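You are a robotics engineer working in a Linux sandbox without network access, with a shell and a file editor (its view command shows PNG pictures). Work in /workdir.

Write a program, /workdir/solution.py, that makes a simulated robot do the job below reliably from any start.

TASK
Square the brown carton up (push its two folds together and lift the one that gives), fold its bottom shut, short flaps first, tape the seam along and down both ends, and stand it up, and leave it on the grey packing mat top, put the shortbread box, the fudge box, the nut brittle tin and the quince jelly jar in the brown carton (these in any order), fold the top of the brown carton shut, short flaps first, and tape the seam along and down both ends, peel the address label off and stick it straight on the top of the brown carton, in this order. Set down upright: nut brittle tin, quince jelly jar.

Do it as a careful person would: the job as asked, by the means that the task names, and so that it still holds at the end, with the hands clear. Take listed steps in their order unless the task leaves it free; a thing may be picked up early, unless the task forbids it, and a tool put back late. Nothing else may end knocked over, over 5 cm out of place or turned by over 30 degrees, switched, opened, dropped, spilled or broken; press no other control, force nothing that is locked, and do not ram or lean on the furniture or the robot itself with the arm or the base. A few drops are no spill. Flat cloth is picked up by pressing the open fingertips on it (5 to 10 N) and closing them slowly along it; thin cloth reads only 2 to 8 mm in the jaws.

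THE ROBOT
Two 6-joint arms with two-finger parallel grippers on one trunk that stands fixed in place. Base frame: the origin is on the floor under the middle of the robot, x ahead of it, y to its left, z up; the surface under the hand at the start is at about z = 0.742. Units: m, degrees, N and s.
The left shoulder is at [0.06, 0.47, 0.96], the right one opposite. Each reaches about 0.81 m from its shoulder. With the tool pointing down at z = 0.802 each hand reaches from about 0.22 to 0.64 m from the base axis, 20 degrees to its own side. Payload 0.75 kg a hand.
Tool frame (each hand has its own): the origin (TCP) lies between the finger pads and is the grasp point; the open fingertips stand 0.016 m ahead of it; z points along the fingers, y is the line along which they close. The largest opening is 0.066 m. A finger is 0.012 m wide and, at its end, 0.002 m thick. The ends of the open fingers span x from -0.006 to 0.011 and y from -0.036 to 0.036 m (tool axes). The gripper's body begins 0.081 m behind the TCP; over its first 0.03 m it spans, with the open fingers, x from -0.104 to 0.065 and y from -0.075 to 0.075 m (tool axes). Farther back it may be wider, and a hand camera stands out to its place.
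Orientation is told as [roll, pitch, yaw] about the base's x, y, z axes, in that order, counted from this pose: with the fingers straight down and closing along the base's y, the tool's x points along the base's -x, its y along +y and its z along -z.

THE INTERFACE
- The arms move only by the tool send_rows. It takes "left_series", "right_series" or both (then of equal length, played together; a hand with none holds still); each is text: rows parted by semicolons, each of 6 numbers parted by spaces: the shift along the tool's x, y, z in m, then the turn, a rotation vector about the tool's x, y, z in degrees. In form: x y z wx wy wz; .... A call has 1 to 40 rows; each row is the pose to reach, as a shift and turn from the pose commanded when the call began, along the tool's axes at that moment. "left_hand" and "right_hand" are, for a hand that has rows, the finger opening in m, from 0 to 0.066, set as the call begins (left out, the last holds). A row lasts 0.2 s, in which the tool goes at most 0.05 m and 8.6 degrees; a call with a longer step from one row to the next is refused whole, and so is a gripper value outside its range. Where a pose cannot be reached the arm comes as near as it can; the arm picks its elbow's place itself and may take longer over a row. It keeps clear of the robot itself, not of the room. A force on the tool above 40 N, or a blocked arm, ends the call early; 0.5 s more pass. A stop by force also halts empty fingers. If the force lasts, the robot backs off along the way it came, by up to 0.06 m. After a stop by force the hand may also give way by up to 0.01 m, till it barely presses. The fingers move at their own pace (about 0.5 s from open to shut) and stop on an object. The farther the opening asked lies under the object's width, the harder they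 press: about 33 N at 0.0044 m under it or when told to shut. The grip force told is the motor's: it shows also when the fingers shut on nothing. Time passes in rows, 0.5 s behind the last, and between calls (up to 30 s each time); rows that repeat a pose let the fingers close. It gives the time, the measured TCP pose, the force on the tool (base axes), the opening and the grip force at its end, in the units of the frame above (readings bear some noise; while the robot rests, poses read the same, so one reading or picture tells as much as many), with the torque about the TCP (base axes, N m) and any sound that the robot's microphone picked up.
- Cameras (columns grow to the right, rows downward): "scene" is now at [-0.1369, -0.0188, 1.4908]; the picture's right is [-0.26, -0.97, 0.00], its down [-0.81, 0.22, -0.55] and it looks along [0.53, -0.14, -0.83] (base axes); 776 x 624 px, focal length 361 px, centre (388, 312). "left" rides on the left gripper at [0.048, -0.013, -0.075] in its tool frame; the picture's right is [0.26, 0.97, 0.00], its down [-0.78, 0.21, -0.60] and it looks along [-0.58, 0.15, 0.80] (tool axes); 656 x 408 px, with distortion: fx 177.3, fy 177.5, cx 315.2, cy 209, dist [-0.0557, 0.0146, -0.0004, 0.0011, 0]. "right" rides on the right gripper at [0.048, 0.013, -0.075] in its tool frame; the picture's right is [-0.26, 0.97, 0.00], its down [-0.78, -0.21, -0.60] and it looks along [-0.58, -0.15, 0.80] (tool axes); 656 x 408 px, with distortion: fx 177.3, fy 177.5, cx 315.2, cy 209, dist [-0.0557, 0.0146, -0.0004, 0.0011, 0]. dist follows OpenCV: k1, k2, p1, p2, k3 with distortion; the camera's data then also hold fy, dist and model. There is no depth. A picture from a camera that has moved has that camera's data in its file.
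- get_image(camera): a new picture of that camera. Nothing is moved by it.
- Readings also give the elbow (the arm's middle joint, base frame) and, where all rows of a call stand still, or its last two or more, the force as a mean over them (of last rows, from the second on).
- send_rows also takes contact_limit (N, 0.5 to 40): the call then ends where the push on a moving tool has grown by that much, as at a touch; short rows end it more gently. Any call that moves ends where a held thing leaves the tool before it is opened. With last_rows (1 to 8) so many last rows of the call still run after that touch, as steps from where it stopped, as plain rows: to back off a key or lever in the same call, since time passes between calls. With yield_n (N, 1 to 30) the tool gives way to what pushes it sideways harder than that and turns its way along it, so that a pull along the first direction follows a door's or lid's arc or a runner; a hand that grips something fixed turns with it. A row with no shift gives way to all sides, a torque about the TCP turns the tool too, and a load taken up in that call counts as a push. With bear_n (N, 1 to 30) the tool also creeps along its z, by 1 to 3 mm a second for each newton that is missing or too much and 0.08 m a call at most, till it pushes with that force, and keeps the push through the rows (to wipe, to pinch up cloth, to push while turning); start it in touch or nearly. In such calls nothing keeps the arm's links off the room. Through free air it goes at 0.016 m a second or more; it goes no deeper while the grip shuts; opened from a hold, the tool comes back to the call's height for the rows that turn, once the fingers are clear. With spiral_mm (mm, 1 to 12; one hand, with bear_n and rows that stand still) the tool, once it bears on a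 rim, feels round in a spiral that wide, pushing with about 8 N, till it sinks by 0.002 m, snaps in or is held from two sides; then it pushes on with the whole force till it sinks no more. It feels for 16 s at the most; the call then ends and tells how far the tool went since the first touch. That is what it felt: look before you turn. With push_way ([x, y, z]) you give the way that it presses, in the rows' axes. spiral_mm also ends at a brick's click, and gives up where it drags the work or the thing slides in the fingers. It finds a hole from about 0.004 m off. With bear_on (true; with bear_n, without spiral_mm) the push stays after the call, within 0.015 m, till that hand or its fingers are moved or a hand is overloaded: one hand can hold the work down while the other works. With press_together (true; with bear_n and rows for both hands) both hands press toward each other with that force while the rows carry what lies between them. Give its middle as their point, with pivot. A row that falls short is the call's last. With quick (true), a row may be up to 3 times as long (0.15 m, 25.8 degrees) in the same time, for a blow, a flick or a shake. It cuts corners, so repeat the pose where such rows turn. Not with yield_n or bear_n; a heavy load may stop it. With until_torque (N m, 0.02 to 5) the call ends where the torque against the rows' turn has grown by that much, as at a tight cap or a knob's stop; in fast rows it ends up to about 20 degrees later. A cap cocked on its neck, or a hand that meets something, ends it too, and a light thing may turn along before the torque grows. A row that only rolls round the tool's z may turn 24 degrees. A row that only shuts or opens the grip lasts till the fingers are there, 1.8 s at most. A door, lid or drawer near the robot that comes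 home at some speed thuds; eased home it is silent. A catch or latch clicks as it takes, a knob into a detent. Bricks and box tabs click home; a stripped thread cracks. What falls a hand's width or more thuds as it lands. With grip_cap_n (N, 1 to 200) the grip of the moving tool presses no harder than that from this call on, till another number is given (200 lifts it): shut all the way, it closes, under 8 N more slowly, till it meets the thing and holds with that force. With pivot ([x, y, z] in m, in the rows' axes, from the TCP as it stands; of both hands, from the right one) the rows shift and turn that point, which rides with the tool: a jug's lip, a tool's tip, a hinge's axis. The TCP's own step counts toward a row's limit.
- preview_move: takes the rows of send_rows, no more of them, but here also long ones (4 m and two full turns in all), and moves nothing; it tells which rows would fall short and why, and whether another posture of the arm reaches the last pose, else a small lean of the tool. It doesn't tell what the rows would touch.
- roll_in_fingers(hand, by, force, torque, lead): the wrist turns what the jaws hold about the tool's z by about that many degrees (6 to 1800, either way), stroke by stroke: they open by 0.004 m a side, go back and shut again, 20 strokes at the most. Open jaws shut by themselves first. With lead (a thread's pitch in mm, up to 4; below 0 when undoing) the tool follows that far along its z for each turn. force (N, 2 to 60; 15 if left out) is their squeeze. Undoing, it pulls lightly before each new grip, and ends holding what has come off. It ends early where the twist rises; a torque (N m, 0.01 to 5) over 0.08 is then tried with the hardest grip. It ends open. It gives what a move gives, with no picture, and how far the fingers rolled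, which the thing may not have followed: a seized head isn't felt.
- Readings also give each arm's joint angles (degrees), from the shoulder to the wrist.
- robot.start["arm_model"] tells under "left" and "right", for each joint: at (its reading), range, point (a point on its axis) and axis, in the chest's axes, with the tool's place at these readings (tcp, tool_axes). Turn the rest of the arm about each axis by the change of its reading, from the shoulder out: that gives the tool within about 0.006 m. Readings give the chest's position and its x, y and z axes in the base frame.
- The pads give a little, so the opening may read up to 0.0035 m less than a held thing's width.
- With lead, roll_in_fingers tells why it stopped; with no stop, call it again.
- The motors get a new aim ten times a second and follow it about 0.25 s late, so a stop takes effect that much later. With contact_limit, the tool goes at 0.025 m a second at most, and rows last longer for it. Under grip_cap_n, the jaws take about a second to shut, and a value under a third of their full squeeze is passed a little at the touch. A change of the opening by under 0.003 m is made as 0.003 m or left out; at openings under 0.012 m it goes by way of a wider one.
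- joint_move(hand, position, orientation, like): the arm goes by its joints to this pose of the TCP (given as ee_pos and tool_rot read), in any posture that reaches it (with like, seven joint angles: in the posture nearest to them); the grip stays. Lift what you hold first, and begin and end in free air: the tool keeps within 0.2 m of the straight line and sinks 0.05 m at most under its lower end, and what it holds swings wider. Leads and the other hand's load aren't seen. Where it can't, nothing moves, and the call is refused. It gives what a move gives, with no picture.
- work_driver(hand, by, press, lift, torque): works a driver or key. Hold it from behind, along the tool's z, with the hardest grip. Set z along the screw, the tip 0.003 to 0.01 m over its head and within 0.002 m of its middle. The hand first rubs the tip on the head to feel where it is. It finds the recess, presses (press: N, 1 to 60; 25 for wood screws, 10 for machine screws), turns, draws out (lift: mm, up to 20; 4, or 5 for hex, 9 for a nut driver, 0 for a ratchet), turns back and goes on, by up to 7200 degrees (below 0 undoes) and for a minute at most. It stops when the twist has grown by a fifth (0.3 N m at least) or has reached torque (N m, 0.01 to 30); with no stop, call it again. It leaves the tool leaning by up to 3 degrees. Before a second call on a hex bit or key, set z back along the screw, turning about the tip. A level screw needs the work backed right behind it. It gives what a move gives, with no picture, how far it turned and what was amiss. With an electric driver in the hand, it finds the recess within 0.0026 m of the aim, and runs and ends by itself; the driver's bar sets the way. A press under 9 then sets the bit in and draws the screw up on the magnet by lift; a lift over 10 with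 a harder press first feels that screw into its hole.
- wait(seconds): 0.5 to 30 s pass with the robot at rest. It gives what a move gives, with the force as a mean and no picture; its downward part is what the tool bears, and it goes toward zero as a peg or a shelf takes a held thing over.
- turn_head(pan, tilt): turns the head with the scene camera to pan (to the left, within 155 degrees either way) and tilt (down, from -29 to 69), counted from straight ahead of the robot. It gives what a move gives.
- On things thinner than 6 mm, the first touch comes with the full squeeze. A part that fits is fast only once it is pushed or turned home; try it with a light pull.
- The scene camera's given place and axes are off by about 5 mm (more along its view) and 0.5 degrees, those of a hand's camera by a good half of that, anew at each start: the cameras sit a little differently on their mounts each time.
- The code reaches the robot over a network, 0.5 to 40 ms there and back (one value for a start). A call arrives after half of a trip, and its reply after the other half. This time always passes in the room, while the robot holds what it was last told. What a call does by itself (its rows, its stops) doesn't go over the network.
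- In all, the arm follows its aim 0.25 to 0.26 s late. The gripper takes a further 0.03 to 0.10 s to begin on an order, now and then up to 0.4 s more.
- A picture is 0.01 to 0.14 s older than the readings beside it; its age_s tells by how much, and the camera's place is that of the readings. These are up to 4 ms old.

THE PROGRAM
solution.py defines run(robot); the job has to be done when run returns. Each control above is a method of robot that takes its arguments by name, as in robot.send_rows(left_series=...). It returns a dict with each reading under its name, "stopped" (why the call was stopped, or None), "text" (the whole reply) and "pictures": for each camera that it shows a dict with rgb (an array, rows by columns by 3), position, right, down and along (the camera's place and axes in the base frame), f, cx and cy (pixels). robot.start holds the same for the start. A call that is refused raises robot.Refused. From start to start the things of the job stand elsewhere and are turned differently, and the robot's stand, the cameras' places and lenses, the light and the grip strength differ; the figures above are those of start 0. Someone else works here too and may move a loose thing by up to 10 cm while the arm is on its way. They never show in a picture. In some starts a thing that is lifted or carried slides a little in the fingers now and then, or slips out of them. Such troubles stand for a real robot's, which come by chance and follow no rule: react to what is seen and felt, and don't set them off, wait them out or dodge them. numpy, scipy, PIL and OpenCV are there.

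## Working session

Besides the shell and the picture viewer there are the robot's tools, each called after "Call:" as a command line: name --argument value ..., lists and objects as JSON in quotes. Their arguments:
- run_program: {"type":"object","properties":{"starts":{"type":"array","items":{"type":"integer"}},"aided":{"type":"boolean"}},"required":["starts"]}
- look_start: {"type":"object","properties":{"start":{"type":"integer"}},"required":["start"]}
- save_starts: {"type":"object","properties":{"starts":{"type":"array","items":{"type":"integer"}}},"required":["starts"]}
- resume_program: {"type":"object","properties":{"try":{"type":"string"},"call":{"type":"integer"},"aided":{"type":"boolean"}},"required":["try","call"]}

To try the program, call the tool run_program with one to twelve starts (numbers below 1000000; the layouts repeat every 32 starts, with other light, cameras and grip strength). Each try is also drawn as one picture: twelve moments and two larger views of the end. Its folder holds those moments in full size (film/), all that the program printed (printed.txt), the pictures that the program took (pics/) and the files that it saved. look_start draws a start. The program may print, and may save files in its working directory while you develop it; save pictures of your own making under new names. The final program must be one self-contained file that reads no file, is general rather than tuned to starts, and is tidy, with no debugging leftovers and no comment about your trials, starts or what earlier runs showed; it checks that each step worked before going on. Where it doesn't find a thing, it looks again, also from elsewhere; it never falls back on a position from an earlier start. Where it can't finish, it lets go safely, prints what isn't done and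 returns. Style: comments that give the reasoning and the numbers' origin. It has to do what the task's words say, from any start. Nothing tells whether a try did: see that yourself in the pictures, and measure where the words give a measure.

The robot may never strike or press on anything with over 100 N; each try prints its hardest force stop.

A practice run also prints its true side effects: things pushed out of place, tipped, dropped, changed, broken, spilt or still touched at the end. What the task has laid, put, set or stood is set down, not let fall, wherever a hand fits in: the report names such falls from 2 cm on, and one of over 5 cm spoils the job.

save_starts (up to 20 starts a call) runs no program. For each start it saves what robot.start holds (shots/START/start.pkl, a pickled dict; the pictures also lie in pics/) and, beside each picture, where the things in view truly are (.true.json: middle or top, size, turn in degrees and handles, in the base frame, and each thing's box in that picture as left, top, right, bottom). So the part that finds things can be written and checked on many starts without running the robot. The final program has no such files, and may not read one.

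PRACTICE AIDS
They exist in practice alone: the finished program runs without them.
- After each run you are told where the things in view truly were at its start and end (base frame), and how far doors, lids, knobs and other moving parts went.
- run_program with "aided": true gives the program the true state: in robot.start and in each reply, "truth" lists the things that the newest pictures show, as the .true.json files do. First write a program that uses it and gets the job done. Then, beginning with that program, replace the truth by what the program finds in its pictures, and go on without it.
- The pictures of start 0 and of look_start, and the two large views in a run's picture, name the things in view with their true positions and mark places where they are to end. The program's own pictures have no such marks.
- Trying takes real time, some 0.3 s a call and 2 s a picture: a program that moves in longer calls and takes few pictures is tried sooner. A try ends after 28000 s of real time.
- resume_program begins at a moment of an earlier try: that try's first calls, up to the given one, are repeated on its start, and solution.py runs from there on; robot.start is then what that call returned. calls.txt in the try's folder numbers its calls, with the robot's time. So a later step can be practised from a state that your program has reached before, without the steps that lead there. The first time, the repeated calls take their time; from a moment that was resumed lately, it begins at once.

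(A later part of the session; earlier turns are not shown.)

```bash
cd /workdir; sed -n 440,1000p dev/steps.py
```

```text
    b.move_both(route[-3:-2], step=0.005); show(b, 'down')
    b.move_both(route[-2:-1] * 3, {hand: 0.04}, step=0.01)
    b.move_both(route[-1:])
    finish(b)


def slide(b, target, flaps=range(4)):
    """Bring the standing carton to a place by a pinched flap, in stages where the wrist cannot do it in one."""
    flaps = (0, 2) if b.mishaps % 2 else flaps
    for near_enough in [(0.005, 2)] + [(0.012, 5)] * 4:
        if b.carton.is_near(target, *near_enough):
            return
        for stage in turning(b.carton, b.carton.moved(*target.centre[:2], target.yaw))[::-3]:
            try:
                plans = plan_carry(b, stage, flaps)
                break
            except NoWay:
                continue
        else:
            return
        carry(b, stage, plans)


# ---------------------------------------------------------------- folding an end shut

def on_flap(carton, i, angle, R, out=0.0):
    """The fingertips on flap i at this angle, pushing unless they stay `out`; they slide toward the hinge so as not to go deep."""
    hinge, way, normal = carton.flap(i, angle)
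    lever, bend = np.interp(angle, (0, 90, 135), (0.058, 0.055, 0.045)), angle - carton.flaps[i]
    # What a hinge resists with (N m), as felt: stiff at first, most of all a long one that was never bent, then yielding.
    bends, torques = ((0, 25, 100), (0, 0.13, 0.27)) if i % 2 else ((0, 16 if abs(carton.flaps[i]) < 20 else 60), (0, 0.42))
    torque = 0 if out else np.interp(bend, bends, torques)
    return pushing(put(hinge + way * lever + normal * (0.005 + out), R, fingertip()), -normal * torque / lever)


def plan_short_folds(b):
    """Both at once, so that the carton stays put, and as far in as the goods allow: they spring back by 45 per cent.

    With both ends open the carton shears unless the fingertips hold on the flaps, for which they must lie within 12 degrees of level.
    """
    carton, plans = b.carton, {}
    tilts = (72, 55, 55, 42) if b.packed else (82, 82, 82, 52)
    for hand in HANDS:
        i = carton.side_of((1, 3), hand)
        first = carton.flaps[i]

        def fold_a_short_flap(last, turned, roll):
            def at(angle, out=0.0):
                R = aim(heading(-carton.wall(i)[2]) + turned, np.interp(angle, (-55, 0, 42, 80, 120), (*tilts, last)), roll)
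                return on_flap(carton, i, angle, R, out)
            away = backed(at(first, 0.012), 0.04)
            return ([raised(away, 0.06), away, at(first, 0.012)] + [at(angle) for angle in np.linspace(first, 134, 11)]
                    + [at(75, 0.005), raised(backed(at(75), 0.05), 0.03)])
        others = [other_hand(*[pose[:2] for pose in plans["left"].route[-4:]])] if plans else []
        plans[hand] = b.choose(hand, fold_a_short_flap, product((30, 40), (0, 12, -12) if b.packed else (0,), (180, 0)), [carton.folded(135, 1, 3), *others], enough=8)
    return plans


def fold_short_flaps(b):
    route = take_positions(b, plan_short_folds(b), b.carton.folded(75, 1, 3))
    b.move_both(route[1:3], {hand: 0.04 for hand in HANDS}); show(b, 'beside')
    b.move_both(route[3:9], step=0.008); show(b, 'half')
    b.move_both(route[9:-2], step=0.008); show(b, 'over')
    b.wait(3)
    b.move_both(route[-2:], step=0.02)
    finish(b)


def plan_crease(b, i):
    """The right hand's jaws come down astride a short wall; the inner finger takes the half-folded flap along."""
    carton = b.carton
    hinge, along, out = carton.flap(i)[0], *carton.wall(i)[1:]

    def crease_a_flap(lean, side):
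        R = tool(along * side * sin(lean) - EZ * cos(lean), out, along * side)
        point = hinge - 0.008 * out + along * side * (0.015 + 0.001 * lean)
        return [put(point + height * EZ, R, fingertip()) for height in (0.1, 0.05, -0.03)]
    return {"right": b.choose("right", crease_a_flap, product((10, 20, 28), (1, -1)), [carton.folded(150, 1, 3)], enough=8)}


def crease(b, i):
    """Short flaps that stand above level jam the long ones. Squeezed flat against its wall, a flap springs back only to 104 degrees."""
    route = take_positions(b, plan_crease(b, i), b.carton.folded(104, i))
    b.move_both(route[1:2], {"right": 0.06})
    b.settle("right")
    b.move_both(route[2:], step=0.008); show(b, 'in')
    for width in (0.036, 0.018, 0.0):
        b.grip("right", width)
    b.wait(2); show(b, 'creased')
    both_boards = 0.005 < b.opening("right") < 0.013 or FAKE
    b.grip("right", 0.02)
    b.grip("right", 0.05)
    b.move_both(route[:1], step=0.02)
    finish(b)
    if not both_boards:
        raise Stuck("the jaws missed the short flap")


def plan_long_fold(b, hand, also=()):
    carton = b.carton
    i = carton.side_of((0, 2), hand)
    first = carton.flaps[i]

    def fold_a_long_flap(turned, tilt, roll):
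        def at(angle, out=0.0):
            R = aim(heading(-carton.wall(i)[2]) + turned, np.interp(angle, (-55, 0), (tilt + 17, tilt)), roll)
            return on_flap(carton, i, angle, R, out)
        away = backed(at(first, 0.012), 0.04)
        return ([raised(away, 0.06), away, at(first, 0.012)] + [at(angle) for angle in np.linspace(first, 90, 9)]
                + [at(60, 0.005), raised(backed(at(60), 0.05), 0.03)])
    return b.choose(hand, fold_a_long_flap, product((0, 20, -20, 40, -40), (55, 45 if b.packed else 62), (180, 0)), [carton.folded(90, 0, 1, 2, 3), *also], enough=15)


def plan_hold(b, also=()):
    """The left hand presses both long flaps down near the robot's end, a finger either side of the seam.

    Later it makes way for the tape gun and presses on the lid's left edge instead.
    """
    top, seam = b.carton.lid()

    def hold_both_flaps(turned, tilt, roll, later):
        astride, beside = aim(heading(seam) + 180 - turned, tilt, roll), aim(heading(seam) + later[0], later[1], roll)
        stops = ((astride, 0.06, 0, 0.09, 0), (astride, 0.06, 0, 0.05, 0), (astride, 0.06, 0, 0.02, 6), (astride, 0.06, 0, 0, 17),
                 (astride, 0.06, 0, 0.03, 0), (astride, 0.06, 0.09, 0.06, 0),
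                 (beside, 0, 0.09, 0.05, 0), (beside, 0, 0.055, 0.02, 0), (beside, 0, 0.055, 0, 0), (beside, 0, 0.055, 0, 18))
        return [pushing(put(top + s * seam + left * np.cross(seam, EZ) + z * EZ, R, fingertip()), -force * EZ) for R, s, left, z, force in stops]
    options = product((35, 28, 40), (50, 56, 42), (180, 0), ((120, 55), (135, 62)))
    return b.choose("left", hold_both_flaps, options, [b.carton.folded(90, 0, 1, 2, 3), *also], enough=8)


def hold_shut(b, plan):
    """Gives the rest of the hand's route."""
    b.begin("left", plan)
    b.move("left", plan.route[1], jaws=0.066)
    b.settle("left")
    b.move("left", *plan.route[2:4], step=0.008); show(b, 'holding')
    return plan.route[4:]


def plan_long_folds(b):
    left = plan_long_fold(b, "left")
    return {"left": left, "right": plan_long_fold(b, "right", [other_hand(left.route[11][:2])])}


def fold_long_flaps(b):
    """Both at once and face to face, so that the empty carton stays put. They spring back to about 50 degrees.

    A flap that fell behind would only push the carton away, so the left arm, which is soft this way, is made to keep pace.
    """
    angles = {hand: b.carton.flaps[b.carton.side_of((0, 2), hand)] for hand in HANDS}
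    behind, ahead = sorted(HANDS, key=angles.get)
    route = take_positions(b, plan_long_folds(b), b.carton.folded(50, 0, 2))
    b.move_both(route[1:3], {hand: 0.0 for hand in HANDS})
    b.settle(*HANDS)
    if angles[ahead] > angles[behind] + 20:
        # A flap that is folded already gives no counterforce. It is shut first, and then serves to hold the carton by.
        b.move(ahead, *[poses[ahead] for poses in route[3:-2]], step=0.008)
        for poses in route[3:-2]:
            _, R, (force, _) = poses[behind]
            poses[ahead] = pushing(route[-3][ahead], R @ force * (-1, -1, 0) - 16 * EZ)
    for poses in route[3:9]:
        b.move_both([poses], step=0.008)
        b.settle("left", within=0.008)
    show(b, 'half')
    b.move_both(route[9:-2], step=0.008); show(b, 'shut')
    b.wait(5)
    b.move_both(route[-2:], step=0.02)
    finish(b)


def plan_closing(b):
    """The goods leave no room to crease the top's short flaps, so the open right hand is wedged in
    between them, holding both down with its fingers' flanks until the left long flap has caught them.
    """
    carton, plans = b.carton, plan_long_folds(b)
    inward = -carton.wall(carton.side_of((0, 2), "right"))[2]

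    def hold_both_short_flaps(tilt, roll):
        low = put(carton.centre - 0.03 * inward + (HINGE[1] - 0.024) * EZ, aim(heading(inward), tilt, roll), fingertip())
        return [raised(low, 0.14), raised(low, 0.06), low]

    plans["hold"] = plan_hold(b, [other_hand(plans["right"].route[-3][:2])])
    if carton.flaps[[0, 2]].max() < 25:
        left_hand = other_hand(*[pose[:2] for pose in plans["left"].route[6:10]])
        plans["wedge"] = b.choose("right", hold_both_short_flaps, product((18, 14, 22), (0, 180)), [carton, left_hand])
    return plans


def close_top(b):
    """One long flap after the other. Ends with the left hand holding them shut, and gives the rest of its route."""
    plans = plan_closing(b)
    left, right, wedge = plans["left"].route, plans["right"].route, plans.get("wedge")
    take_positions(b, {"left": plans["left"], "right": wedge or plans["right"]}, b.carton.folded(45, 0, 2).folded(85, 1, 3))
    b.move("left", *left[1:3], jaws=0.0)
    if wedge:
        b.move("right", wedge.route[1], jaws=0.066)
        b.settle("right")
        b.move("right", wedge.route[2], step=0.006); show(b, 'wedge')
    b.move("left", *left[3:10], step=0.008); show(b, 'left')
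    if b.lag("left") @ np.cross(b.carton.lid()[1], EZ) > 0.025:
        b.move("left", *left[9:1:-1], step=0.015)
        raise Stuck("a long flap jams")
    if wedge:
        b.move("right", wedge.route[0], jaws=0.04)
    b.move("left", *left[10:12], step=0.008); show(b, 'left')
    b.begin("right", plans["right"])
    b.move("right", *right[1:3], jaws=0.0)
    b.move("right", *right[3:12], step=0.008); show(b, 'right')
    b.wait(3)
    b.move("left", *left[-2:], step=0.02)
    b.carton = b.carton.folded(90, 0, 1, 2, 3)
    rest = hold_shut(b, plans["hold"])
    b.move("right", *right[-2:], step=0.02)
    park(b, "right")
    return rest


# ---------------------------------------------------------------- taping

GUN_HOLD = (GUN_GRIP, aim(0, -17, 180))  # the tool in the gun's frame


def handle_grip(gun, roll):
    return placed(gun.frame(), (GUN_GRIP * gun.mirror, aim(0, 0, roll)))


def grip_handle(b, roll):
    above = raised(handle_grip(whereabouts(b, "tape gun"), roll), 0.11)
    b.jump("right", *above, like=solve_joints("right", *above))
    b.move("right", raised(above, -0.03), jaws=0.066)
    gun = recheck(b, "right", b.things["tape gun"], 0.15)
    b.move("right", raised(handle_grip(gun, roll), 0.04), jaws=0.045)
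    b.settle("right")
    recheck(b, "right", gun, 0.075)
    b.move("right", handle_grip(gun, roll), step=0.015)
    b.settle("right")
    b.grip("right", 0.0); show(b, 'grip')
    if not 0.017 < b.opening("right") < 0.028 and not FAKE:
        raise Stuck("the right hand missed the tape gun's handle")
    return gun


def let_go_of_gun(b, gun):
    b.holding = None
    b.grip("right", 0.045)
    b.shift("right", 0.1 * EZ)
    b.things["tape gun"] = gun


def shift_gun(b, to):
    """Slide and turn the gun on the table: all the way, or as far as the wrist allows."""
    def way(gun, share):
        by = vec(*(to.foot - gun.foot)[:2], wrap(to.yaw - gun.yaw))
        return [gun.at(*(vec(*gun.foot[:2], gun.yaw) + part * by)) for part in np.linspace(0, share, 6)]

    def slide_the_gun(share, roll):
        return [handle_grip(gun, roll) for gun in way(whereabouts(b, "tape gun"), share)]

    share, roll = choose("right", slide_the_gun, product((1, 0.5), (0, 180)), enough=2).option
    guns = way(grip_handle(b, roll), share)
    b.move("right", *[handle_grip(gun, roll) for gun in guns], step=0.01)
    let_go_of_gun(b, guns[-1])
    park(b, "right")


def place_gun(b, to, distance, turns):
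    """See to it that the gun lies the right side up, within `distance` of a place and `turns` of its direction."""
    for _ in range(4):
        gun = whereabouts(b, "tape gun")
        if np.linalg.norm(gun.foot - to.foot) > distance or not turns[0] < wrap(gun.yaw - to.yaw) < turns[1]:
            shift_gun(b, to)
        elif isinstance(gun, OverturnedGun):
            take_gun(b)
            lay_gun(b)
        else:
            return
        see_things(b, "tape gun")
    raise Stuck("the tape gun does not get into its place")


def ready_gun(b):
    """The roll has to lie on the camera's side of the hand; the wrist reaches that only with the gun near and turned to the left."""
    home = b.gun_home.at(min(b.gun_home.foot[0], 0.53), b.gun_home.foot[1], b.gun_home.yaw)
    handy = heading(handle_grip(home, 0)[0] - SHOULDER["right"]) + 25
    place_gun(b, home.at(*home.foot[:2], max(handy, wrap(home.yaw))), 0.025, (-5, 20))


def gun_swing(gun, roll=180):
    """The hand's way up from the table: the heavy roll stays behind and comes to hang under the fingers."""
    p, R = handle_grip(gun, roll)
    return [(p + 0.2 * sin(a) * EZ + 0.1 * (1 - cos(a)) * flat(gun.yaw), R) for a in range(0, 91, 15)]


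def gun_postures(b):
    """With the fingers pointing up, the gun swings back until its roll rests on a finger, which is a hold that repeats.

    In case it slips, this is done over the free table between the carton and the rack, 0.5 right of the mat's middle.
    """
    azimuth = min(-2, heading(vec(0.5, (b.mat[1] - 0.5 - 0.33) / 2, 0) - SHOULDER["right"]))
    return [vec(azimuth, *q) for q in ((-10, 90, 0, 90, 80), (-10, 105, 0, 40, 0), (-10, 110, 0, -15, 0), (-10, 110, 0, -85, 0), (0, 100, 0, -35, 0))]


def take_gun(b):
    """An overturned gun is gripped the other way round, so that it turns over as it swings."""
    roll = 0 if isinstance(whereabouts(b, "tape gun"), OverturnedGun) else 180
    gun = grip_handle(b, roll)
    b.holding = Gun(gun.name, *gun.foot[:2], gun.yaw)
    del b.things["tape gun"]
    b.move("right", *gun_swing(gun, roll), step=0.02)
    b.shift("right", 0.08 * EZ)
    for q in gun_postures(b)[:-1]:
        b.by_joints("right", q)
    for squeeze in (24, 18, 13):  # a strong grip has to be eased to let it swing
        seen = see_hold(b, GUN_HOLD); log('swung', seen and ints([1000 * seen[0][0], math.degrees(math.asin(-seen[1][0, 2]))]), b.now.get('right_finger_force'))
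        if seen and seen[1][0, 2] < -sin(14):
            break
        b.grip("right", 0.0, grip_cap_n=squeeze)
        b.wait(1)
        b.grip("right", 0.0, grip_cap_n=200)
    b.by_joints("right", gun_postures(b)[-1])


def lay_gun(b):
    """Back to where it lay, unless it is as good as down already."""
    gun = b.holding
    if b.pose("right")[0][2] > gun.top[2]:
        for q in gun_postures(b)[2::-1]:
            b.by_joints("right", q)
        route = gun_swing(gun)[-2::-1]
        b.jump("right", *raised(route[0], 0.06), like=solve_joints("right", *route[-1]))
        b.move("right", *route, step=0.015); show(b, 'gun down')
    let_go_of_gun(b, gun)
    park(b, "right")


def tape_stations(last_rake, rock, drift=0.0):
    """The roller's way up the far wall, along the seam toward the robot and down the near wall, by parts.

    Each station is (along the seam, above the lid, rake, push along the seam, push upward, rock, aside). The tape
    takes from about 6 N on, and the rakes keep the roll, the blade and the hand off the carton. Before
    that force is reached the handle rocks in the jaws. So on the near wall the gun pushes nearly end on;
    on the far wall, where it cannot, the hand keeps rocking it further, by `rock` degrees in all.
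    That lets the roller sink and swing to the left, so it is aimed higher and by `drift` to the right.
    The long flaps end 6 mm short of the far edge: the roller comes down beyond that step, and hops once to be sure.
    """
    edge, r = LONG / 2 + BOARD, ROLLER_RADIUS
    wall, peak = edge + r, 0.0007 * rock - 0.008
    return {
        "approach": [(-wall - 0.04, 0.05, 105, 0, 0), (-wall - 0.012, -0.04, 112, 0, 0)],
        "far wall": [(-wall, -0.04, 112, 4, 1, 0, 0.3 * drift), (-wall, -0.04, 114, 7, 2, 0.45 * rock - 4, 0.6 * drift),
                     (-wall, peak, 114, 7, 2, rock - 4, drift), (-wall, peak - 0.002, 112, 4, 0, 0, drift)],
        "corner": [(-wall - 0.004, 0.004, 112, 0, 0), (-edge - 0.006, r + 0.008, 105, 0, 0), (-0.1, r + 0.007, 62, 0, 0)],
        "landing": [(-0.1, r, 62, 0.5, -6), (-0.1, r, 62, 1, -10)],
        "hop": [(-0.099, r + 0.006, 62, 0, 0), (-0.087, r + 0.006, 62, 0, 0), (-0.087, r, 62, 1, -10)],
        "first half": [(s, r, 62, 1, -10) for s in (-0.058, -0.03)],
        "second half": [(s, r, np.interp(s, (-0.03, 0.1), (62, 40)), 1, -10) for s in (0, 0.03, 0.06, 0.085, edge - 0.006)],
        "near wall": [(edge, r + 0.004, 30, 0, 0), (wall + 0.008, r + 0.004, last_rake, 0, 0), (wall + 0.006, -0.004, last_rake, 0, 0), (wall, -0.004, last_rake, -4, 0)]
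        + [(wall, z, last_rake + more, -9, -1) for z, more in ((-0.004, 0), (-0.014, 0), (-0.026, 3), (-0.038, 7))],
        "away": [(wall + 0.012, -0.036, last_rake + 12, 0, 0), (edge + 0.05, 0, 45, 0, 0), (edge + 0.06, 0.07, 45, 0, 0)]}


def gun_at(carton, hold, s, z, rake, along, up, rock=0.0, aside=0.0):
    """The hand's pose for a station; `rake` is how far the handle is raised from the way of travel."""
    top, seam = carton.lid()
    force = along * seam + up * EZ
    x, y = -seam * cos(rake) - EZ * sin(rake), EZ * cos(rake) - seam * sin(rake)
    p, R = put(top + s * seam + z * EZ + aside * np.cross(EZ, seam), np.column_stack([x, y, np.cross(x, y)]), ROLLER)
    across = R @ unit(np.cross(ROLLER - GUN_GRIP, EZ))
    give = np.interp(force @ across, (-7, -4, 4, 7), (-0.014, -0.004, 0.004, 0.014))  # the first 4 degrees of rocking
    gun = placed((p + give * across + 0.0003 * force, R), put(GUN_GRIP, rz(-np.sign(give) * rock), GUN_GRIP))
    return pushing(placed(gun, hold), force, roller_in(hold))


def roller_in(hold):
    return relative(hold, (ROLLER, np.eye(3)))[0]


def see_hold(b, prior):
    """How the gun sits in the hand, if that can be seen: a gun matches by about 0.35, chance by 0.18 at most."""
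    if not 0.017 < b.opening("right") < 0.03:
        raise Stuck("the tape gun is not in the hand as it should be")
    view = look(b, "right")
    view.pose, view.free[:] = relative(b.pose("right"), view.pose), 1
    hold, match = find_hold(view, prior)
    note('hold', b, view, hold, match)
    return hold if match > 0.22 else None


def unrocked(hold):
    """The hold as it will be with nothing pushing on the gun."""
    return hold[0], hold[1] @ rz(heading(hold[1][0]))


def plan_taping(b):
    """Holding the gun out, the shoulder stalls at a load of 1.59; the gun weighs 0.58 of the gripper."""
    def tape_the_seam(last_rake):
        return [gun_at(b.carton, GUN_HOLD, *station) for part in tape_stations(last_rake, 20).values() for station in part]

    def load(pose):
        q = solve_joints("right", *pose)
        return shoulder_load("right", q) + 0.58 * (placed(pose, relative(GUN_HOLD, (np.zeros(3), DOWN)))[0] - SHOULDER["right"]) @ flat(q[0])

    plan = b.choose("right", tape_the_seam, product((12, 16, 20, 25)), [b.carton], enough=0, least=-10)
    return {"right": plan._replace(room=min(plan.room + 7 - plan.option[0] / 5, 150 * (1.52 - max(load(pose[:2]) for pose in plan.route[:8]))))}


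def tape_seam(b, helping):
    """One strip over the shut end. The left hand holds it, and goes on along `helping` once half the strip is stuck."""
    carton, plan = b.carton, plan_taping(b)["right"]
    top, seam = carton.lid()
    across = np.cross(EZ, seam)
    hold, last, aside, ahead = GUN_HOLD, None, 0.0, 0.0

    def roll(*stations, in_the_air=False):
        """Gives the roller's place. The gun shifts in the fingers with every push, so the hand's camera keeps track of it."""
        nonlocal hold, last, aside
        last, aimed_at = stations[-1], carton.but(centre=carton.centre + aside * across + ahead * seam)
        b.move("right", *[gun_at(aimed_at, hold, *station) for station in stations], step=0.005 if any(last[3:]) else 0.012, swing=4)
        if in_the_air:
            b.settle("right", within=0.002)  # the arm sags by a centimetre and more under the gun
        seen = see_hold(b, hold) or hold
        hold, roller = unrocked(seen), b.where("right", roller_in(seen)) - top; note('station', b, carton, hold, last[:5])
        aside = np.clip(aside - 0.5 * roller @ across, -0.01, 0.01)  # the soft arm drifts off the seam
        if np.linalg.norm(b.lag("right")) > 0.04 and not FAKE:
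            raise Stuck("the tape gun has caught on the carton")
        return roller

    def roll_slowly(part, **options):
        for station in parts[part]:
            roll(station, **options)

    def tear_off():
        b.shift("right", 0.12 * across)

    take_gun(b)
    # The weaker the grip, the further it has to be rocked for the same force; more still after a strip that did not take.
    rock = np.interp(b.now["right_finger_force"], (25, 33, 41), (20, 11, 8)) + 3 * carton.strips
    parts = tape_stations(*plan.option, rock, 0.0009 * rock + 0.005 * bool(b.packed))
    try:
        hold = unrocked(see_hold(b, hold) or hold)
        b.jump("right", *gun_at(carton, hold, *parts["approach"][0])[:2], like=plan.posture)
        roll_slowly("approach", in_the_air=True)
        ahead = np.clip(roll(*parts["far wall"]) @ seam - parts["far wall"][-1][0] - 0.002, 0, 0.012)  # the push may move the carton
        roll(*parts["corner"], in_the_air=True)
        roll(*parts["landing"])
        roll(*parts["hop"])
        roll_slowly("first half")
        b.move("left", helping[0], step=0.01)
        b.move("left", helping[1])
        roll_slowly("second half")
        # The light carton would slide from the push on its near wall.
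        b.move("left", *helping[2:4], jaws=0.0)
        b.move("left", *helping[4:], step=0.005); show(b, 'pressed')
        roll_slowly("near wall")
    except Stuck as trouble:
        log('TAPE', trouble)
        if last and b.opening("right") > 0.015:
            b.move("right", gun_at(carton, GUN_HOLD, 1.2 * last[0], 0.09, np.clip(last[2], 45, 105), 0, 0), step=0.02)
            tear_off()
        raise
    b.move("right", *[gun_at(carton, hold, s + ahead, *rest) for s, *rest in parts["away"]])
    tear_off(); show(b, 'torn')
    b.move("left", helping[3], helping[2])
    lay_gun(b)
    park(b, "left")


def tape_spots(carton):
    """Points (with their normals) that the strip has to cover: down the far and the near wall, then along the lid."""
    top, seam = carton.lid()
    return ([(top + way * (LONG / 2 + BOARD) - depth * EZ, way) for way in (-seam, seam) for depth in (0.012, 0.029)]
            + [(top + s * seam, EZ) for s in np.linspace(-0.095, 0.095, 11)])


def peer_at(b, point, normal):
    """A hand's view of a spot on the seam, between or beyond its open fingers; None if neither gets there."""
    seam, sprung = b.carton.lid()[1], b.carton.folded(45, 0, 2)
    width = point + np.outer((-0.04, 0, 0.04), np.cross(seam, EZ))

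    def look_at_the_tape(side, rise, far, turned, tilt, roll):
        camera = point + far * (flat(heading(normal if normal[2] < 0.5 else -seam) + side) * cos(rise) + EZ * sin(rise))
        return [put(camera, aim(heading(point - SHOULDER[hand]) + turned, tilt, roll), CAMERA_AT[hand])]

    def sees(option):
        p, R = look_at_the_tape(*option)[0]
        rays = (width - p) @ R - CAMERA_AT[hand]
        at_fingers = CAMERA_AT[hand] + rays * 0.065 / np.maximum(-rays[:, :1], 0.001)
        return unit(rays[1]) @ CAMERA_ALONG[hand] > cos(35) and ((np.abs(at_fingers[:, 1]) < 0.028) | (at_fingers[:, 2] > 0.05)).all()

    for hand in HANDS[::-1]:
        options = filter(sees, product((0, 25, -25, 50, -50), (45, 55), (0.19, 0.23), (0, 45, -45, 90, -90), (10, 30, 50), range(-165, 180, 15)))
        try:
            plan = choose(hand, look_at_the_tape, options, [sprung, *b.around()], 8, 3, [sprung, *b.around()])
        except NoWay:
            continue
        b.begin(hand, plan)
        b.grip(hand, 0.066)
        view = look(b, hand)
        park(b, hand)
        return view
    return None


def bare_spots(b):
    """Where the strip is missing. The head does not see the far wall, so a hand looks at what is left in doubt."""
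    view = look(b)
    b.carton = find_carton(view, b.mat, [b.carton])[0]
    bare = without_tape(view, b.carton, tape_spots(b.carton)); note('tape', b, view, 'scene', b.carton, bare)
    for _ in range(2):
        if bare and (view := peer_at(b, *bare[0])):
            bare = without_tape(view, b.carton, bare); note('tape', b, view, 'hand', b.carton, bare)
    return bare


# ---------------------------------------------------------------- turning the carton over

def plan_steering(b, target):
    """The squared carton slides to `target` caged at two opposite corners between the open fingers."""
    carton, plans = b.carton, {}
    way = [(pose.centre, pose.R) for pose in (carton, target)]
    first = max(range(4), key=lambda i: unit(carton.corner(i) - carton.centre) @ flat(105))
    for hand, i in (("left", first), ("right", first + 2)):
        inward, diagonal = carton.yaw + 45 + 90 * i, unit(carton.centre - carton.corner(i))

        def steer_the_carton(tilt, turned):
            R = aim(inward + turned, tilt)
            beside, on = (relative(way[0], put(carton.corner(i) + depth * flat(inward) + 0.01 * EZ, R, fingertip())) for depth in (-0.015, 0.02))
            return ([raised(placed(way[0], beside), 0.14), placed(way[0], beside), placed(way[0], on)]
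                    + [pushing(placed(frame, on), 4 * frame[1] @ carton.R.T @ diagonal) for frame in way]
                    + [placed(way[1], beside), raised(placed(way[1], beside), 0.14)])
        plans[hand] = b.choose(hand, steer_the_carton, product((50, 60, 40, 70), (0, 10, -10)), [carton, target])
    return plans


def steer(b, target):
    if b.carton.is_near(target, 0.008, 3):
        return
    route = take_positions(b, plan_steering(b, target), target)
    b.move_both(route[1:2], {hand: 0.05 for hand in HANDS})
    b.move_both(route[2:-2], step=0.007, swing=2); show(b, 'steered')
    b.move_both(route[-2:-1], step=0.01)
    b.move_both(route[-1:])
    finish(b)


def tumbled(carton):
    """The carton a quarter turn on, its shut end away from the robot."""
    across = carton.wall(carton.side_of((0, 2), "left"))[2]
    return carton.but(R=turn(90 * across) @ carton.R).grounded()


def plan_tumble(b):
    """Both hands' fingertips clamp the long walls and roll the carton over."""
    carton, end, plans = b.carton, tumbled(b.carton), {}
    across = carton.wall(carton.side_of((0, 2), "left"))[2]
    near = np.cross(EZ, across)
    way = [(pose.centre, pose.R) for pose in (carton, *turning(carton, end, 0.012), end)]
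    for hand, out in (("left", across), ("right", -across)):
        # Fingertips hold on a wall only while they lie about level, so they lean 12 degrees at most.
        def roll_the_carton(lean, phase, roll):
            side = EZ * cos(phase) + near * sin(phase)
```

```bash
cd /workdir; cat dev/main.py; cat dev/dbgrun.py
```

```text
# ---------------------------------------------------------------- the job
# Each stage starts from what was last seen, so it can simply be run again after a mishap.
# The places and turns that are tried first are those where both wrists have the most room.

def survey(b):
    if b.mat is None:
        calibrate(b)
    b.carton = lying(*b.mat[:2], -90, 2)
    b.expected = see_carton(b, *[b.carton.moved(*b.mat[:2], yaw) for yaw in (-115, -65)])
    see_things(b, *SIZES)
    for name in SIZES:
        whereabouts(b, name)
    b.gun_home = b.things["tape gun"]


def clear_the_mat(b):
    """Goods before or behind the mat would be out of reach behind the standing carton, and those close beside it in its way."""
    spread_out = on_end(0.45, -0.14, -20, legs=0).folded(-54, 0, 1, 2, 3)

    def harmless(thing):
        return thing.foot[1] > b.mat[1] + 0.2 and gap_to(thing, [spread_out]) > 0.012

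    for name in GOODS:
        if not harmless(whereabouts(b, name)):
            move_aside(b, b.things[name], harmless)


def on_its_flaps(b):
    return places(b, on_end(0, 0, -90, 90), 0.46, -0.13, (-95, -105, -115))


def open_up(b):
    def plan_standing_up(trial):
        return plan_carry(supposing(trial, opened(trial.carton)), on_end(0.45, min(-0.16, trial.carton.centre[1]), -110, 90), [2], ["right"])

    # Within 15 degrees of square will do: folding the flaps does the rest.
    for moves in range(7):
        if b.carton.skew > (74 if moves < 5 else 66):
            return
        options = [b.carton] + places(b, b.carton, 0.48, -0.13, (-112, -120, -104))
        place = best_place(b, options, plan_opening, plan_standing_up, enough=3 - 0.8 * moves)
        if b.carton.is_near(place, *((0.006, 2.5) if moves < 2 else (0.015, 5))):
            open_flat(b, 123 if moves < 3 else 0)
        elif b.carton.skew < 15:
            drag_flat(b, place)
        else:
            carry(b, place, plan_carry(b, place, [2]))
    raise Stuck("the carton does not stay square")


def stand_on_flaps(b):
    if not b.carton.upright:
        place = best_place(b, [place.but(skew=b.carton.skew) for place in on_its_flaps(b)], plan_short_folds, lambda trial: plan_carry(b, trial.carton, [2]))
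        carry(b, place, plan_carry(b, place, [2]))
    if not b.carton.upright:
        raise Stuck("the carton does not stand")


def short_flaps(b):
    if b.carton.flaps[[1, 3]].min() < 50:
        slide(b, best_place(b, [b.carton] + places(b, b.carton, 0.46, -0.1, (-90, -100, -80)), plan_short_folds))
        fold_short_flaps(b)
    if b.carton.flaps[[1, 3]].min() < 50:
        raise Stuck("a short flap still stands open")


def steer_for(b, options, *planners):
    steer(b, best_place(b, options, *planners, lambda trial: {} if trial.carton is b.carton else plan_steering(b, trial.carton)))


def plan_taping_when_shut(b):
    return {"left": plan_hold(b), **plan_taping(supposing(b, b.carton.folded(90, 0, 1, 2, 3)))}


def hold_for_taping(b):
    steer_for(b, [b.carton] + places(b, b.carton, 0.44, -0.13, (-36, -44, -30)), plan_taping_when_shut)
    return hold_shut(b, plan_hold(b))


def tape_down(b, helping):
    """Tape the held end and check the strip. A second strip need only turn each corner, and after a third the job goes on."""
    b.carton = b.carton.folded(90, 0, 1, 2, 3)
    if see_carton(b).flaps[[0, 2]].min() < 75:
        raise Stuck("a long flap is not held down")
    shut = b.carton = b.expected = b.carton.folded(90, 0, 1, 2, 3)
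    tape_seam(b, helping)
    b.carton = shut.but(strips=shut.strips + 1)
    bare = bare_spots(b)
    if sum(normal[2] for _, normal in bare) > 7:
        b.carton, b.expected = shut.but(strips=0), shut.folded(45, 0, 2).but(strips=0)
        raise Stuck("the tape does not hold the flaps")
    b.expected = b.carton
    if b.carton.strips < 3 and any(b.carton.strips < 2 or point[2] > shut.lid()[0][2] - 0.02 for point, _ in bare):
        raise Stuck("the strip of tape has a gap")
    if bare:
        print("The tape may be short in places.")


def shut_bottom(b):
    ready_gun(b)
    if b.carton.flaps[[0, 2]].min() < 42:
        planners = [plan_long_folds, plan_taping_when_shut, lambda trial: plan_crease(trial, 1), lambda trial: plan_crease(trial, 3)]
        place = best_place(b, [b.carton] + places(b, b.carton, 0.45, -0.11, (-32, -38, -24)), *planners)
        slide(b, place, (0, 2))
        for i in (1, 3):
            if b.carton.flaps[i] < 92 and b.carton.flaps[[0, 2]].max() < 25:
                crease(b, i)
        slide(b, best_place(b, [b.carton, b.carton.moved(*place.centre[:2], place.yaw)], *planners[:2]), (0, 2))
        fold_long_flaps(b)
    if b.carton.flaps[[0, 2]].min() < 40:
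        raise Stuck("a long flap still stands open")
    tape_down(b, hold_for_taping(b))


def shut_top(b):
    ready_gun(b)
    if b.carton.flaps[[0, 2]].min() > 75:
        return tape_down(b, hold_for_taping(b))
    slide(b, best_place(b, [b.carton] + places(b, b.carton, 0.44, -0.13, (-36, -30, -40)), plan_closing, plan_taping_when_shut), (0, 2))
    return tape_down(b, close_top(b))


def turn_over(b):
    if b.carton.upright and b.carton.flaps[0] > 45:
        steer_for(b, [b.carton] + places(b, b.carton, 0.45, -0.11, (-12, -5, -20)), plan_tumble)
        tumble(b)
    if not b.carton.upright:
        if b.carton.flaps[0] > 45:
            b.carton = b.expected = b.carton.from_other_end()
        flaps = [i for i in range(4) if b.carton.wall(i)[2][2] > -0.5]
        standing = b.carton.but(R=turn(90 * np.cross(b.carton.R[:, 2], EZ)) @ b.carton.R).grounded()
        place = best_place(b, places(b, standing, 0.45, -0.13, (-20, -30, -10)), lambda trial: plan_carry(b, trial.carton, flaps),
                           lambda trial: plan_spreading(trial, (1, 3)))
        carry(b, place, plan_carry(b, place, flaps))
    if not b.carton.upright or b.carton.flaps[0] > 45:
        raise Stuck("the carton does not stand on its bottom")


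def spread_flaps(b):
    for flaps in ((1, 3), (0, 2)):
        if b.carton.flaps[list(flaps)].max() > -30:
            slide(b, best_place(b, [b.carton] + places(b, b.carton, 0.45, -0.13, (-20, -30, -10)), lambda trial: plan_spreading(trial, flaps)))
            spread(b, flaps)


def pack(b):
    if not b.packed:
        slide(b, b.carton.moved(b.mat[0] - 0.01, np.clip(-0.25, b.mat[1] - 0.095, b.mat[1] + 0.095), -15))
    see_things(b, *[name for name in GOODS if name not in b.packed])
    for _ in range(4 * len(GOODS)):
        if len(b.packed) == len(GOODS):
            snap(b, 'packed', 'scene')
            return
        pack_one(b)
    raise Stuck("the goods do not get into the carton")


def on_mat(b, carton, margin=0.0):
    corners = np.array([carton.corner(i) for i in range(4)]) - (*b.mat[:2], 0)
    return (np.abs(corners @ rz(b.mat[2]))[:, :2] < MAT_HALF - BOARD - margin).all()


def label(b):
    def plan_labelling(trial):
        plans = plan_sticking(trial, *(b.pinch or peel.option[2::2]))
        return {**plans, "left": plans["left"]._replace(room=plans["left"].room - 3)}  # the label needs room too

    if not b.pinch and (not b.label_laid or on_feeder(b)):
        peel = plan_peeling(b)
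        options = [b.carton] + places(b, b.carton, b.mat[0], -0.13, (-25, -15, -35))
        steer_for(b, sorted(options, key=lambda place: not on_mat(b, place)), plan_labelling, lambda trial: {"left": plan_peeling(trial)})
        peel_label(b, plan_peeling(b))
    plans = {"right": plan_dabbing(b)}
    if b.pinch:
        plans = plan_sticking(b, *b.pinch)
        lay_label(b, plans)
    else:
        take_positions(b, plans, b.carton)
    dab(b, plans["right"], 0, 0.022, 0.045)
    b.shift("right", 0.1 * EZ)
    finish(b); show(b, 'stuck', 'address label')
    middle, seam = label_spot(b.carton)
    if whiteness(b, middle + np.array([s * seam + y * np.cross(seam, EZ) for s in np.linspace(-0.045, 0.045, 7) for y in (-0.03, 0.03)])) < 0.3:
        raise Stuck("the label is not on the lid")


def tidy_up(b):
    if not on_mat(b, b.carton):
        options = places(b, b.carton, *b.mat[:2] + (0, 0.06), b.carton.yaw + vec(0, 10, -10))
        steer_for(b, [place for place in options if on_mat(b, place, 0.008)])
    see_things(b, "tape gun")
    place_gun(b, b.gun_home, 0.015, (-10, 10))
    if not on_mat(b, b.carton):
        raise Stuck("the carton is not all on the mat")


STAGES = (("find everything", survey), ("make room", clear_the_mat), ("square the carton up", open_up),
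          ("stand it bottom up", stand_on_flaps),
          ("fold the bottom's short flaps", short_flaps), ("shut and tape the bottom", shut_bottom),
          ("stand it on its bottom", turn_over), ("open its top", spread_flaps), ("pack the goods", pack),
          ("fold the top's short flaps", short_flaps), ("shut and tape the top", shut_top),
          ("stick the label on", label), ("tidy up", tidy_up))


GOES = 6


def recover(b):
    withdraw(b)
    if b.carton:
        expected = b.expected or b.carton
        b.expected = see_carton(b, expected, b.carton.but(flaps=(b.carton.flaps + expected.flaps) / 2))
        see_things(b, *[name for name in SIZES if name not in b.packed])


def work_at(b, what, stage):
    """Several goes at a stage, each after a fresh look at everything; whether one of them worked."""
    b.mishaps = 0
    while b.mishaps < GOES:
        try:
            if b.mishaps:
                recover(b)
            stage(b)
            return True
        except (Stuck, b.robot.Refused) as trouble:
            print("Could not %s: %s." % (what, trouble)); log('STUCK', b.robot.n, what, str(trouble)[:150]); snap(b, 'stuck', 'scene')
            b.mishaps += 1
    return False


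def run(robot):
    b = Body(robot)
    for done, (what, stage) in enumerate(STAGES):
        if not work_at(b, what, stage):
            print("Not done: %s." % ", ".join(what for what, _ in STAGES[done:]))
            try:
                withdraw(b)
            except (Stuck, robot.Refused) as trouble:
                print("The arms stay where they are: %s." % trouble)
            return
    print("The carton is packed, taped and labelled.")


_best_place = best_place
def best_place(b, options, *planners, **k):
    def quiet(planner):
        def f(trial):
            PLANNING[0] += 1
            try: return planner(trial)
            finally: PLANNING[0] -= 1
        return f
    t = time.time(); r = _best_place(b, options, *[quiet(p) for p in planners], **k)
    if time.time() - t > 10: log('slow planning %.0f' % (time.time() - t))
    return r
if FAKE:
    def calibrate(b): b.mat = vec(*true_mat()[:2], 0); park(b, *HANDS)
    def see_carton(b, *others):
        if not b.gun_home:
            i = static()['brown carton inside']; b.carton = lying(*(vec(*i['top']) + rz(i['yaw']) @ vec(0.075, 0.045, 0))[:2], i['yaw'], 2); log(brief(b.carton))
        return b.carton
    def see_things(b, *names):
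        for k in names:
            if k not in b.things: b.things[k] = true_thing(k)
    def recheck(b, hand, thing, share=1): return thing
    def still_there(b): return True
    def whiteness(b, points): return 1.0 * b.label_laid * (points[0][2] > 0.83)
    def look(b, *a, **k): return None
    def bare_spots(b): peer_at(b, *tape_spots(b.carton)[0]); peer_at(b, *tape_spots(b.carton)[2]); peer_at(b, *tape_spots(b.carton)[9]); return []
    def see_hold(b, hold): return hold
STAGE = [0]; GOES = 4; LIMIT = 3300
_recover = recover
def recover(b):
    if time.time() - T0 > LIMIT: log('OUT OF TIME'); raise Stuck('out of time')
    _recover(b)
_finish = finish
def finish(b):
    _finish(b)
    if not FAKE: mark(b, STAGE[0], '--- sub')
def mark(b, k, tag='=== MARK'):
    b.wait(0.5); log(tag, k, STAGES[k][0] if k < len(STAGES) and tag[0] == '=' else '', 'call', call_no(), 't %.0f' % b.now['time_s'], 'real %.0f' % (time.time() - T0))
    pickle.dump(dict(t=b.now['time_s'], p=b.now['left_ee_pos'] + b.now['right_ee_pos'], n=call_no(), k=k, last=freeze(LAST[0]), body=freeze({n: v for n, v in vars(b).items() if n not in ('robot', 'now')})), open('mark_%d.pkl' % k if tag[0] == '=' else 'mark_%d_%d.pkl' % (k, call_no()), 'wb'))
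def run(robot):
    b = Body(Spy(robot)); first = 0
    if b.now['time_s'] > 0.5 or os.environ.get('MARK'):
        def cost(f):
            m = pickle.load(open(f, 'rb'))
            return abs(m['t'] - b.now['time_s']) / 3 + 200 * np.abs(vec(*m['p']) - vec(*b.now['left_ee_pos'], *b.now['right_ee_pos'])).max() if 'body' in m else 1e9
        f = os.environ.get('MARK') or min(sorted(glob.glob('/workdir/runs/*_start%d/mark_*.pkl' % start_no()))[::-1], key=cost); m = pickle.load(open(f, 'rb'))
        vars(b).update(thaw(m['body'])); OFFSET[0] = m['n']; LAST[0] = thaw(m['last']); first = m['k']; log('resumed', f, cost(f))
        if FAKE:
            for h in HANDS: robot.cmd[h] = b.arm[h].command; robot.q[h] = b.arm[h].q
            b.wait(1)
    for k in range(first, min(UNTIL, len(STAGES))):
        STAGE[0] = k
        try:
            if time.time() - T0 > LIMIT or not work_at(b, *STAGES[k]): log('GAVE UP'); return
        except Exception: log('CRASH', traceback.format_exc()); raise
        mark(b, k + 1)
```

```bash
cd /workdir; for d in runs/082_start*; do echo "== $d"; grep -E "STUCK|GAVE|CRASH|OUT OF" $d/log.txt | cut -c1-140; grep -E "=== MARK" $d/log.txt | tail -1; done
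```

```text
== runs/082_start65
STUCK 143 square the carton up the left hand has no way to carry the carton
STUCK 156 square the carton up the left hand has no way to carry the carton
STUCK 169 square the carton up the left hand has no way to carry the carton
STUCK 182 square the carton up the left hand has no way to carry the carton
GAVE UP
=== MARK 2 square the carton up call 74 t 98 real 245
== runs/082_start66
STUCK 125 square the carton up the left hand has no way to carry the carton
STUCK 132 square the carton up the left hand has no way to carry the carton
STUCK 139 square the carton up the left hand has no way to carry the carton
STUCK 146 square the carton up the left hand has no way to carry the carton
GAVE UP
=== MARK 2 square the carton up call 61 t 82 real 236
== runs/082_start71
STUCK 130 square the carton up the left hand has no way to carry the carton
STUCK 133 square the carton up the left hand has no way to carry the carton
STUCK 136 square the carton up the left hand has no way to carry the carton
STUCK 139 square the carton up the left hand has no way to carry the carton
GAVE UP
=== MARK 2 square the carton up call 61 t 84 real 205
== runs/082_start72
STUCK 150 square the carton up the left hand has no way to carry the carton
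STUCK 157 square the carton up the left hand has no way to carry the carton
STUCK 164 square the carton up the left hand has no way to carry the carton
STUCK 171 square the carton up the left hand has no way to carry the carton
GAVE UP
=== MARK 2 square the carton up call 80 t 104 real 245
== runs/082_start78
STUCK 123 square the carton up the carton does not stay square
STUCK 487 pack the goods the fudge box is not where it was
STUCK 503 pack the goods the fudge box is not where it was
STUCK 516 pack the goods the fudge box is not where it was
STUCK 529 pack the goods the fudge box is not where it was
GAVE UP
=== MARK 8 pack the goods call 452 t 757 real 1733
== runs/082_start79
STUCK 351 shut and tape the bottom stopped (right hand): the held thing left the tool; the commanded pose is now the measured one
STUCK 375 shut and tape the bottom the tape gun is not to be seen
STUCK 391 shut and tape the bottom the tape gun is not to be seen
STUCK 407 shut and tape the bottom the tape gun is not to be seen
GAVE UP
=== MARK 5 shut and tape the bottom call 211 t 349 real 877
== runs/082_start82
STUCK 104 square the carton up stopped in row 1 (right hand): the force on the tool passed its limit at 41 N (the readings are from after th
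STUCK 477 pack the goods the shortbread box is not where it was
=== MARK 13  call 789 t 1240 real 2947
== runs/082_start83
STUCK 122 square the carton up the left hand has no way to carry the carton
STUCK 125 square the carton up the left hand has no way to carry the carton
STUCK 128 square the carton up the left hand has no way to carry the carton
STUCK 131 square the carton up the left hand has no way to carry the carton
GAVE UP
=== MARK 2 square the carton up call 61 t 84 real 198
== runs/082_start87
=== MARK 13  call 806 t 1260 real 2810
== runs/082_start88
STUCK 156 square the carton up the left fingertip does not come to rest on the ledge
STUCK 568 pack the goods the shortbread box does not go down into its place
STUCK 610 pack the goods the shortbread box does not go down into its place
=== MARK 13  call 942 t 1449 real 3146
== runs/082_start91
STUCK 153 square the carton up the left hand has no way to carry the carton
STUCK 156 square the carton up the left hand has no way to carry the carton
STUCK 160 square the carton up the left hand has no way to carry the carton
STUCK 167 square the carton up the left hand has no way to carry the carton
GAVE UP
=== MARK 2 square the carton up call 61 t 83 real 243
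== runs/082_start93
STUCK 621 shut and tape the top stopped in row 6 (right hand): the held thing left the tool; the commanded pose is now the measured one
=== MARK 13  call 806 t 1285 real 3021
```

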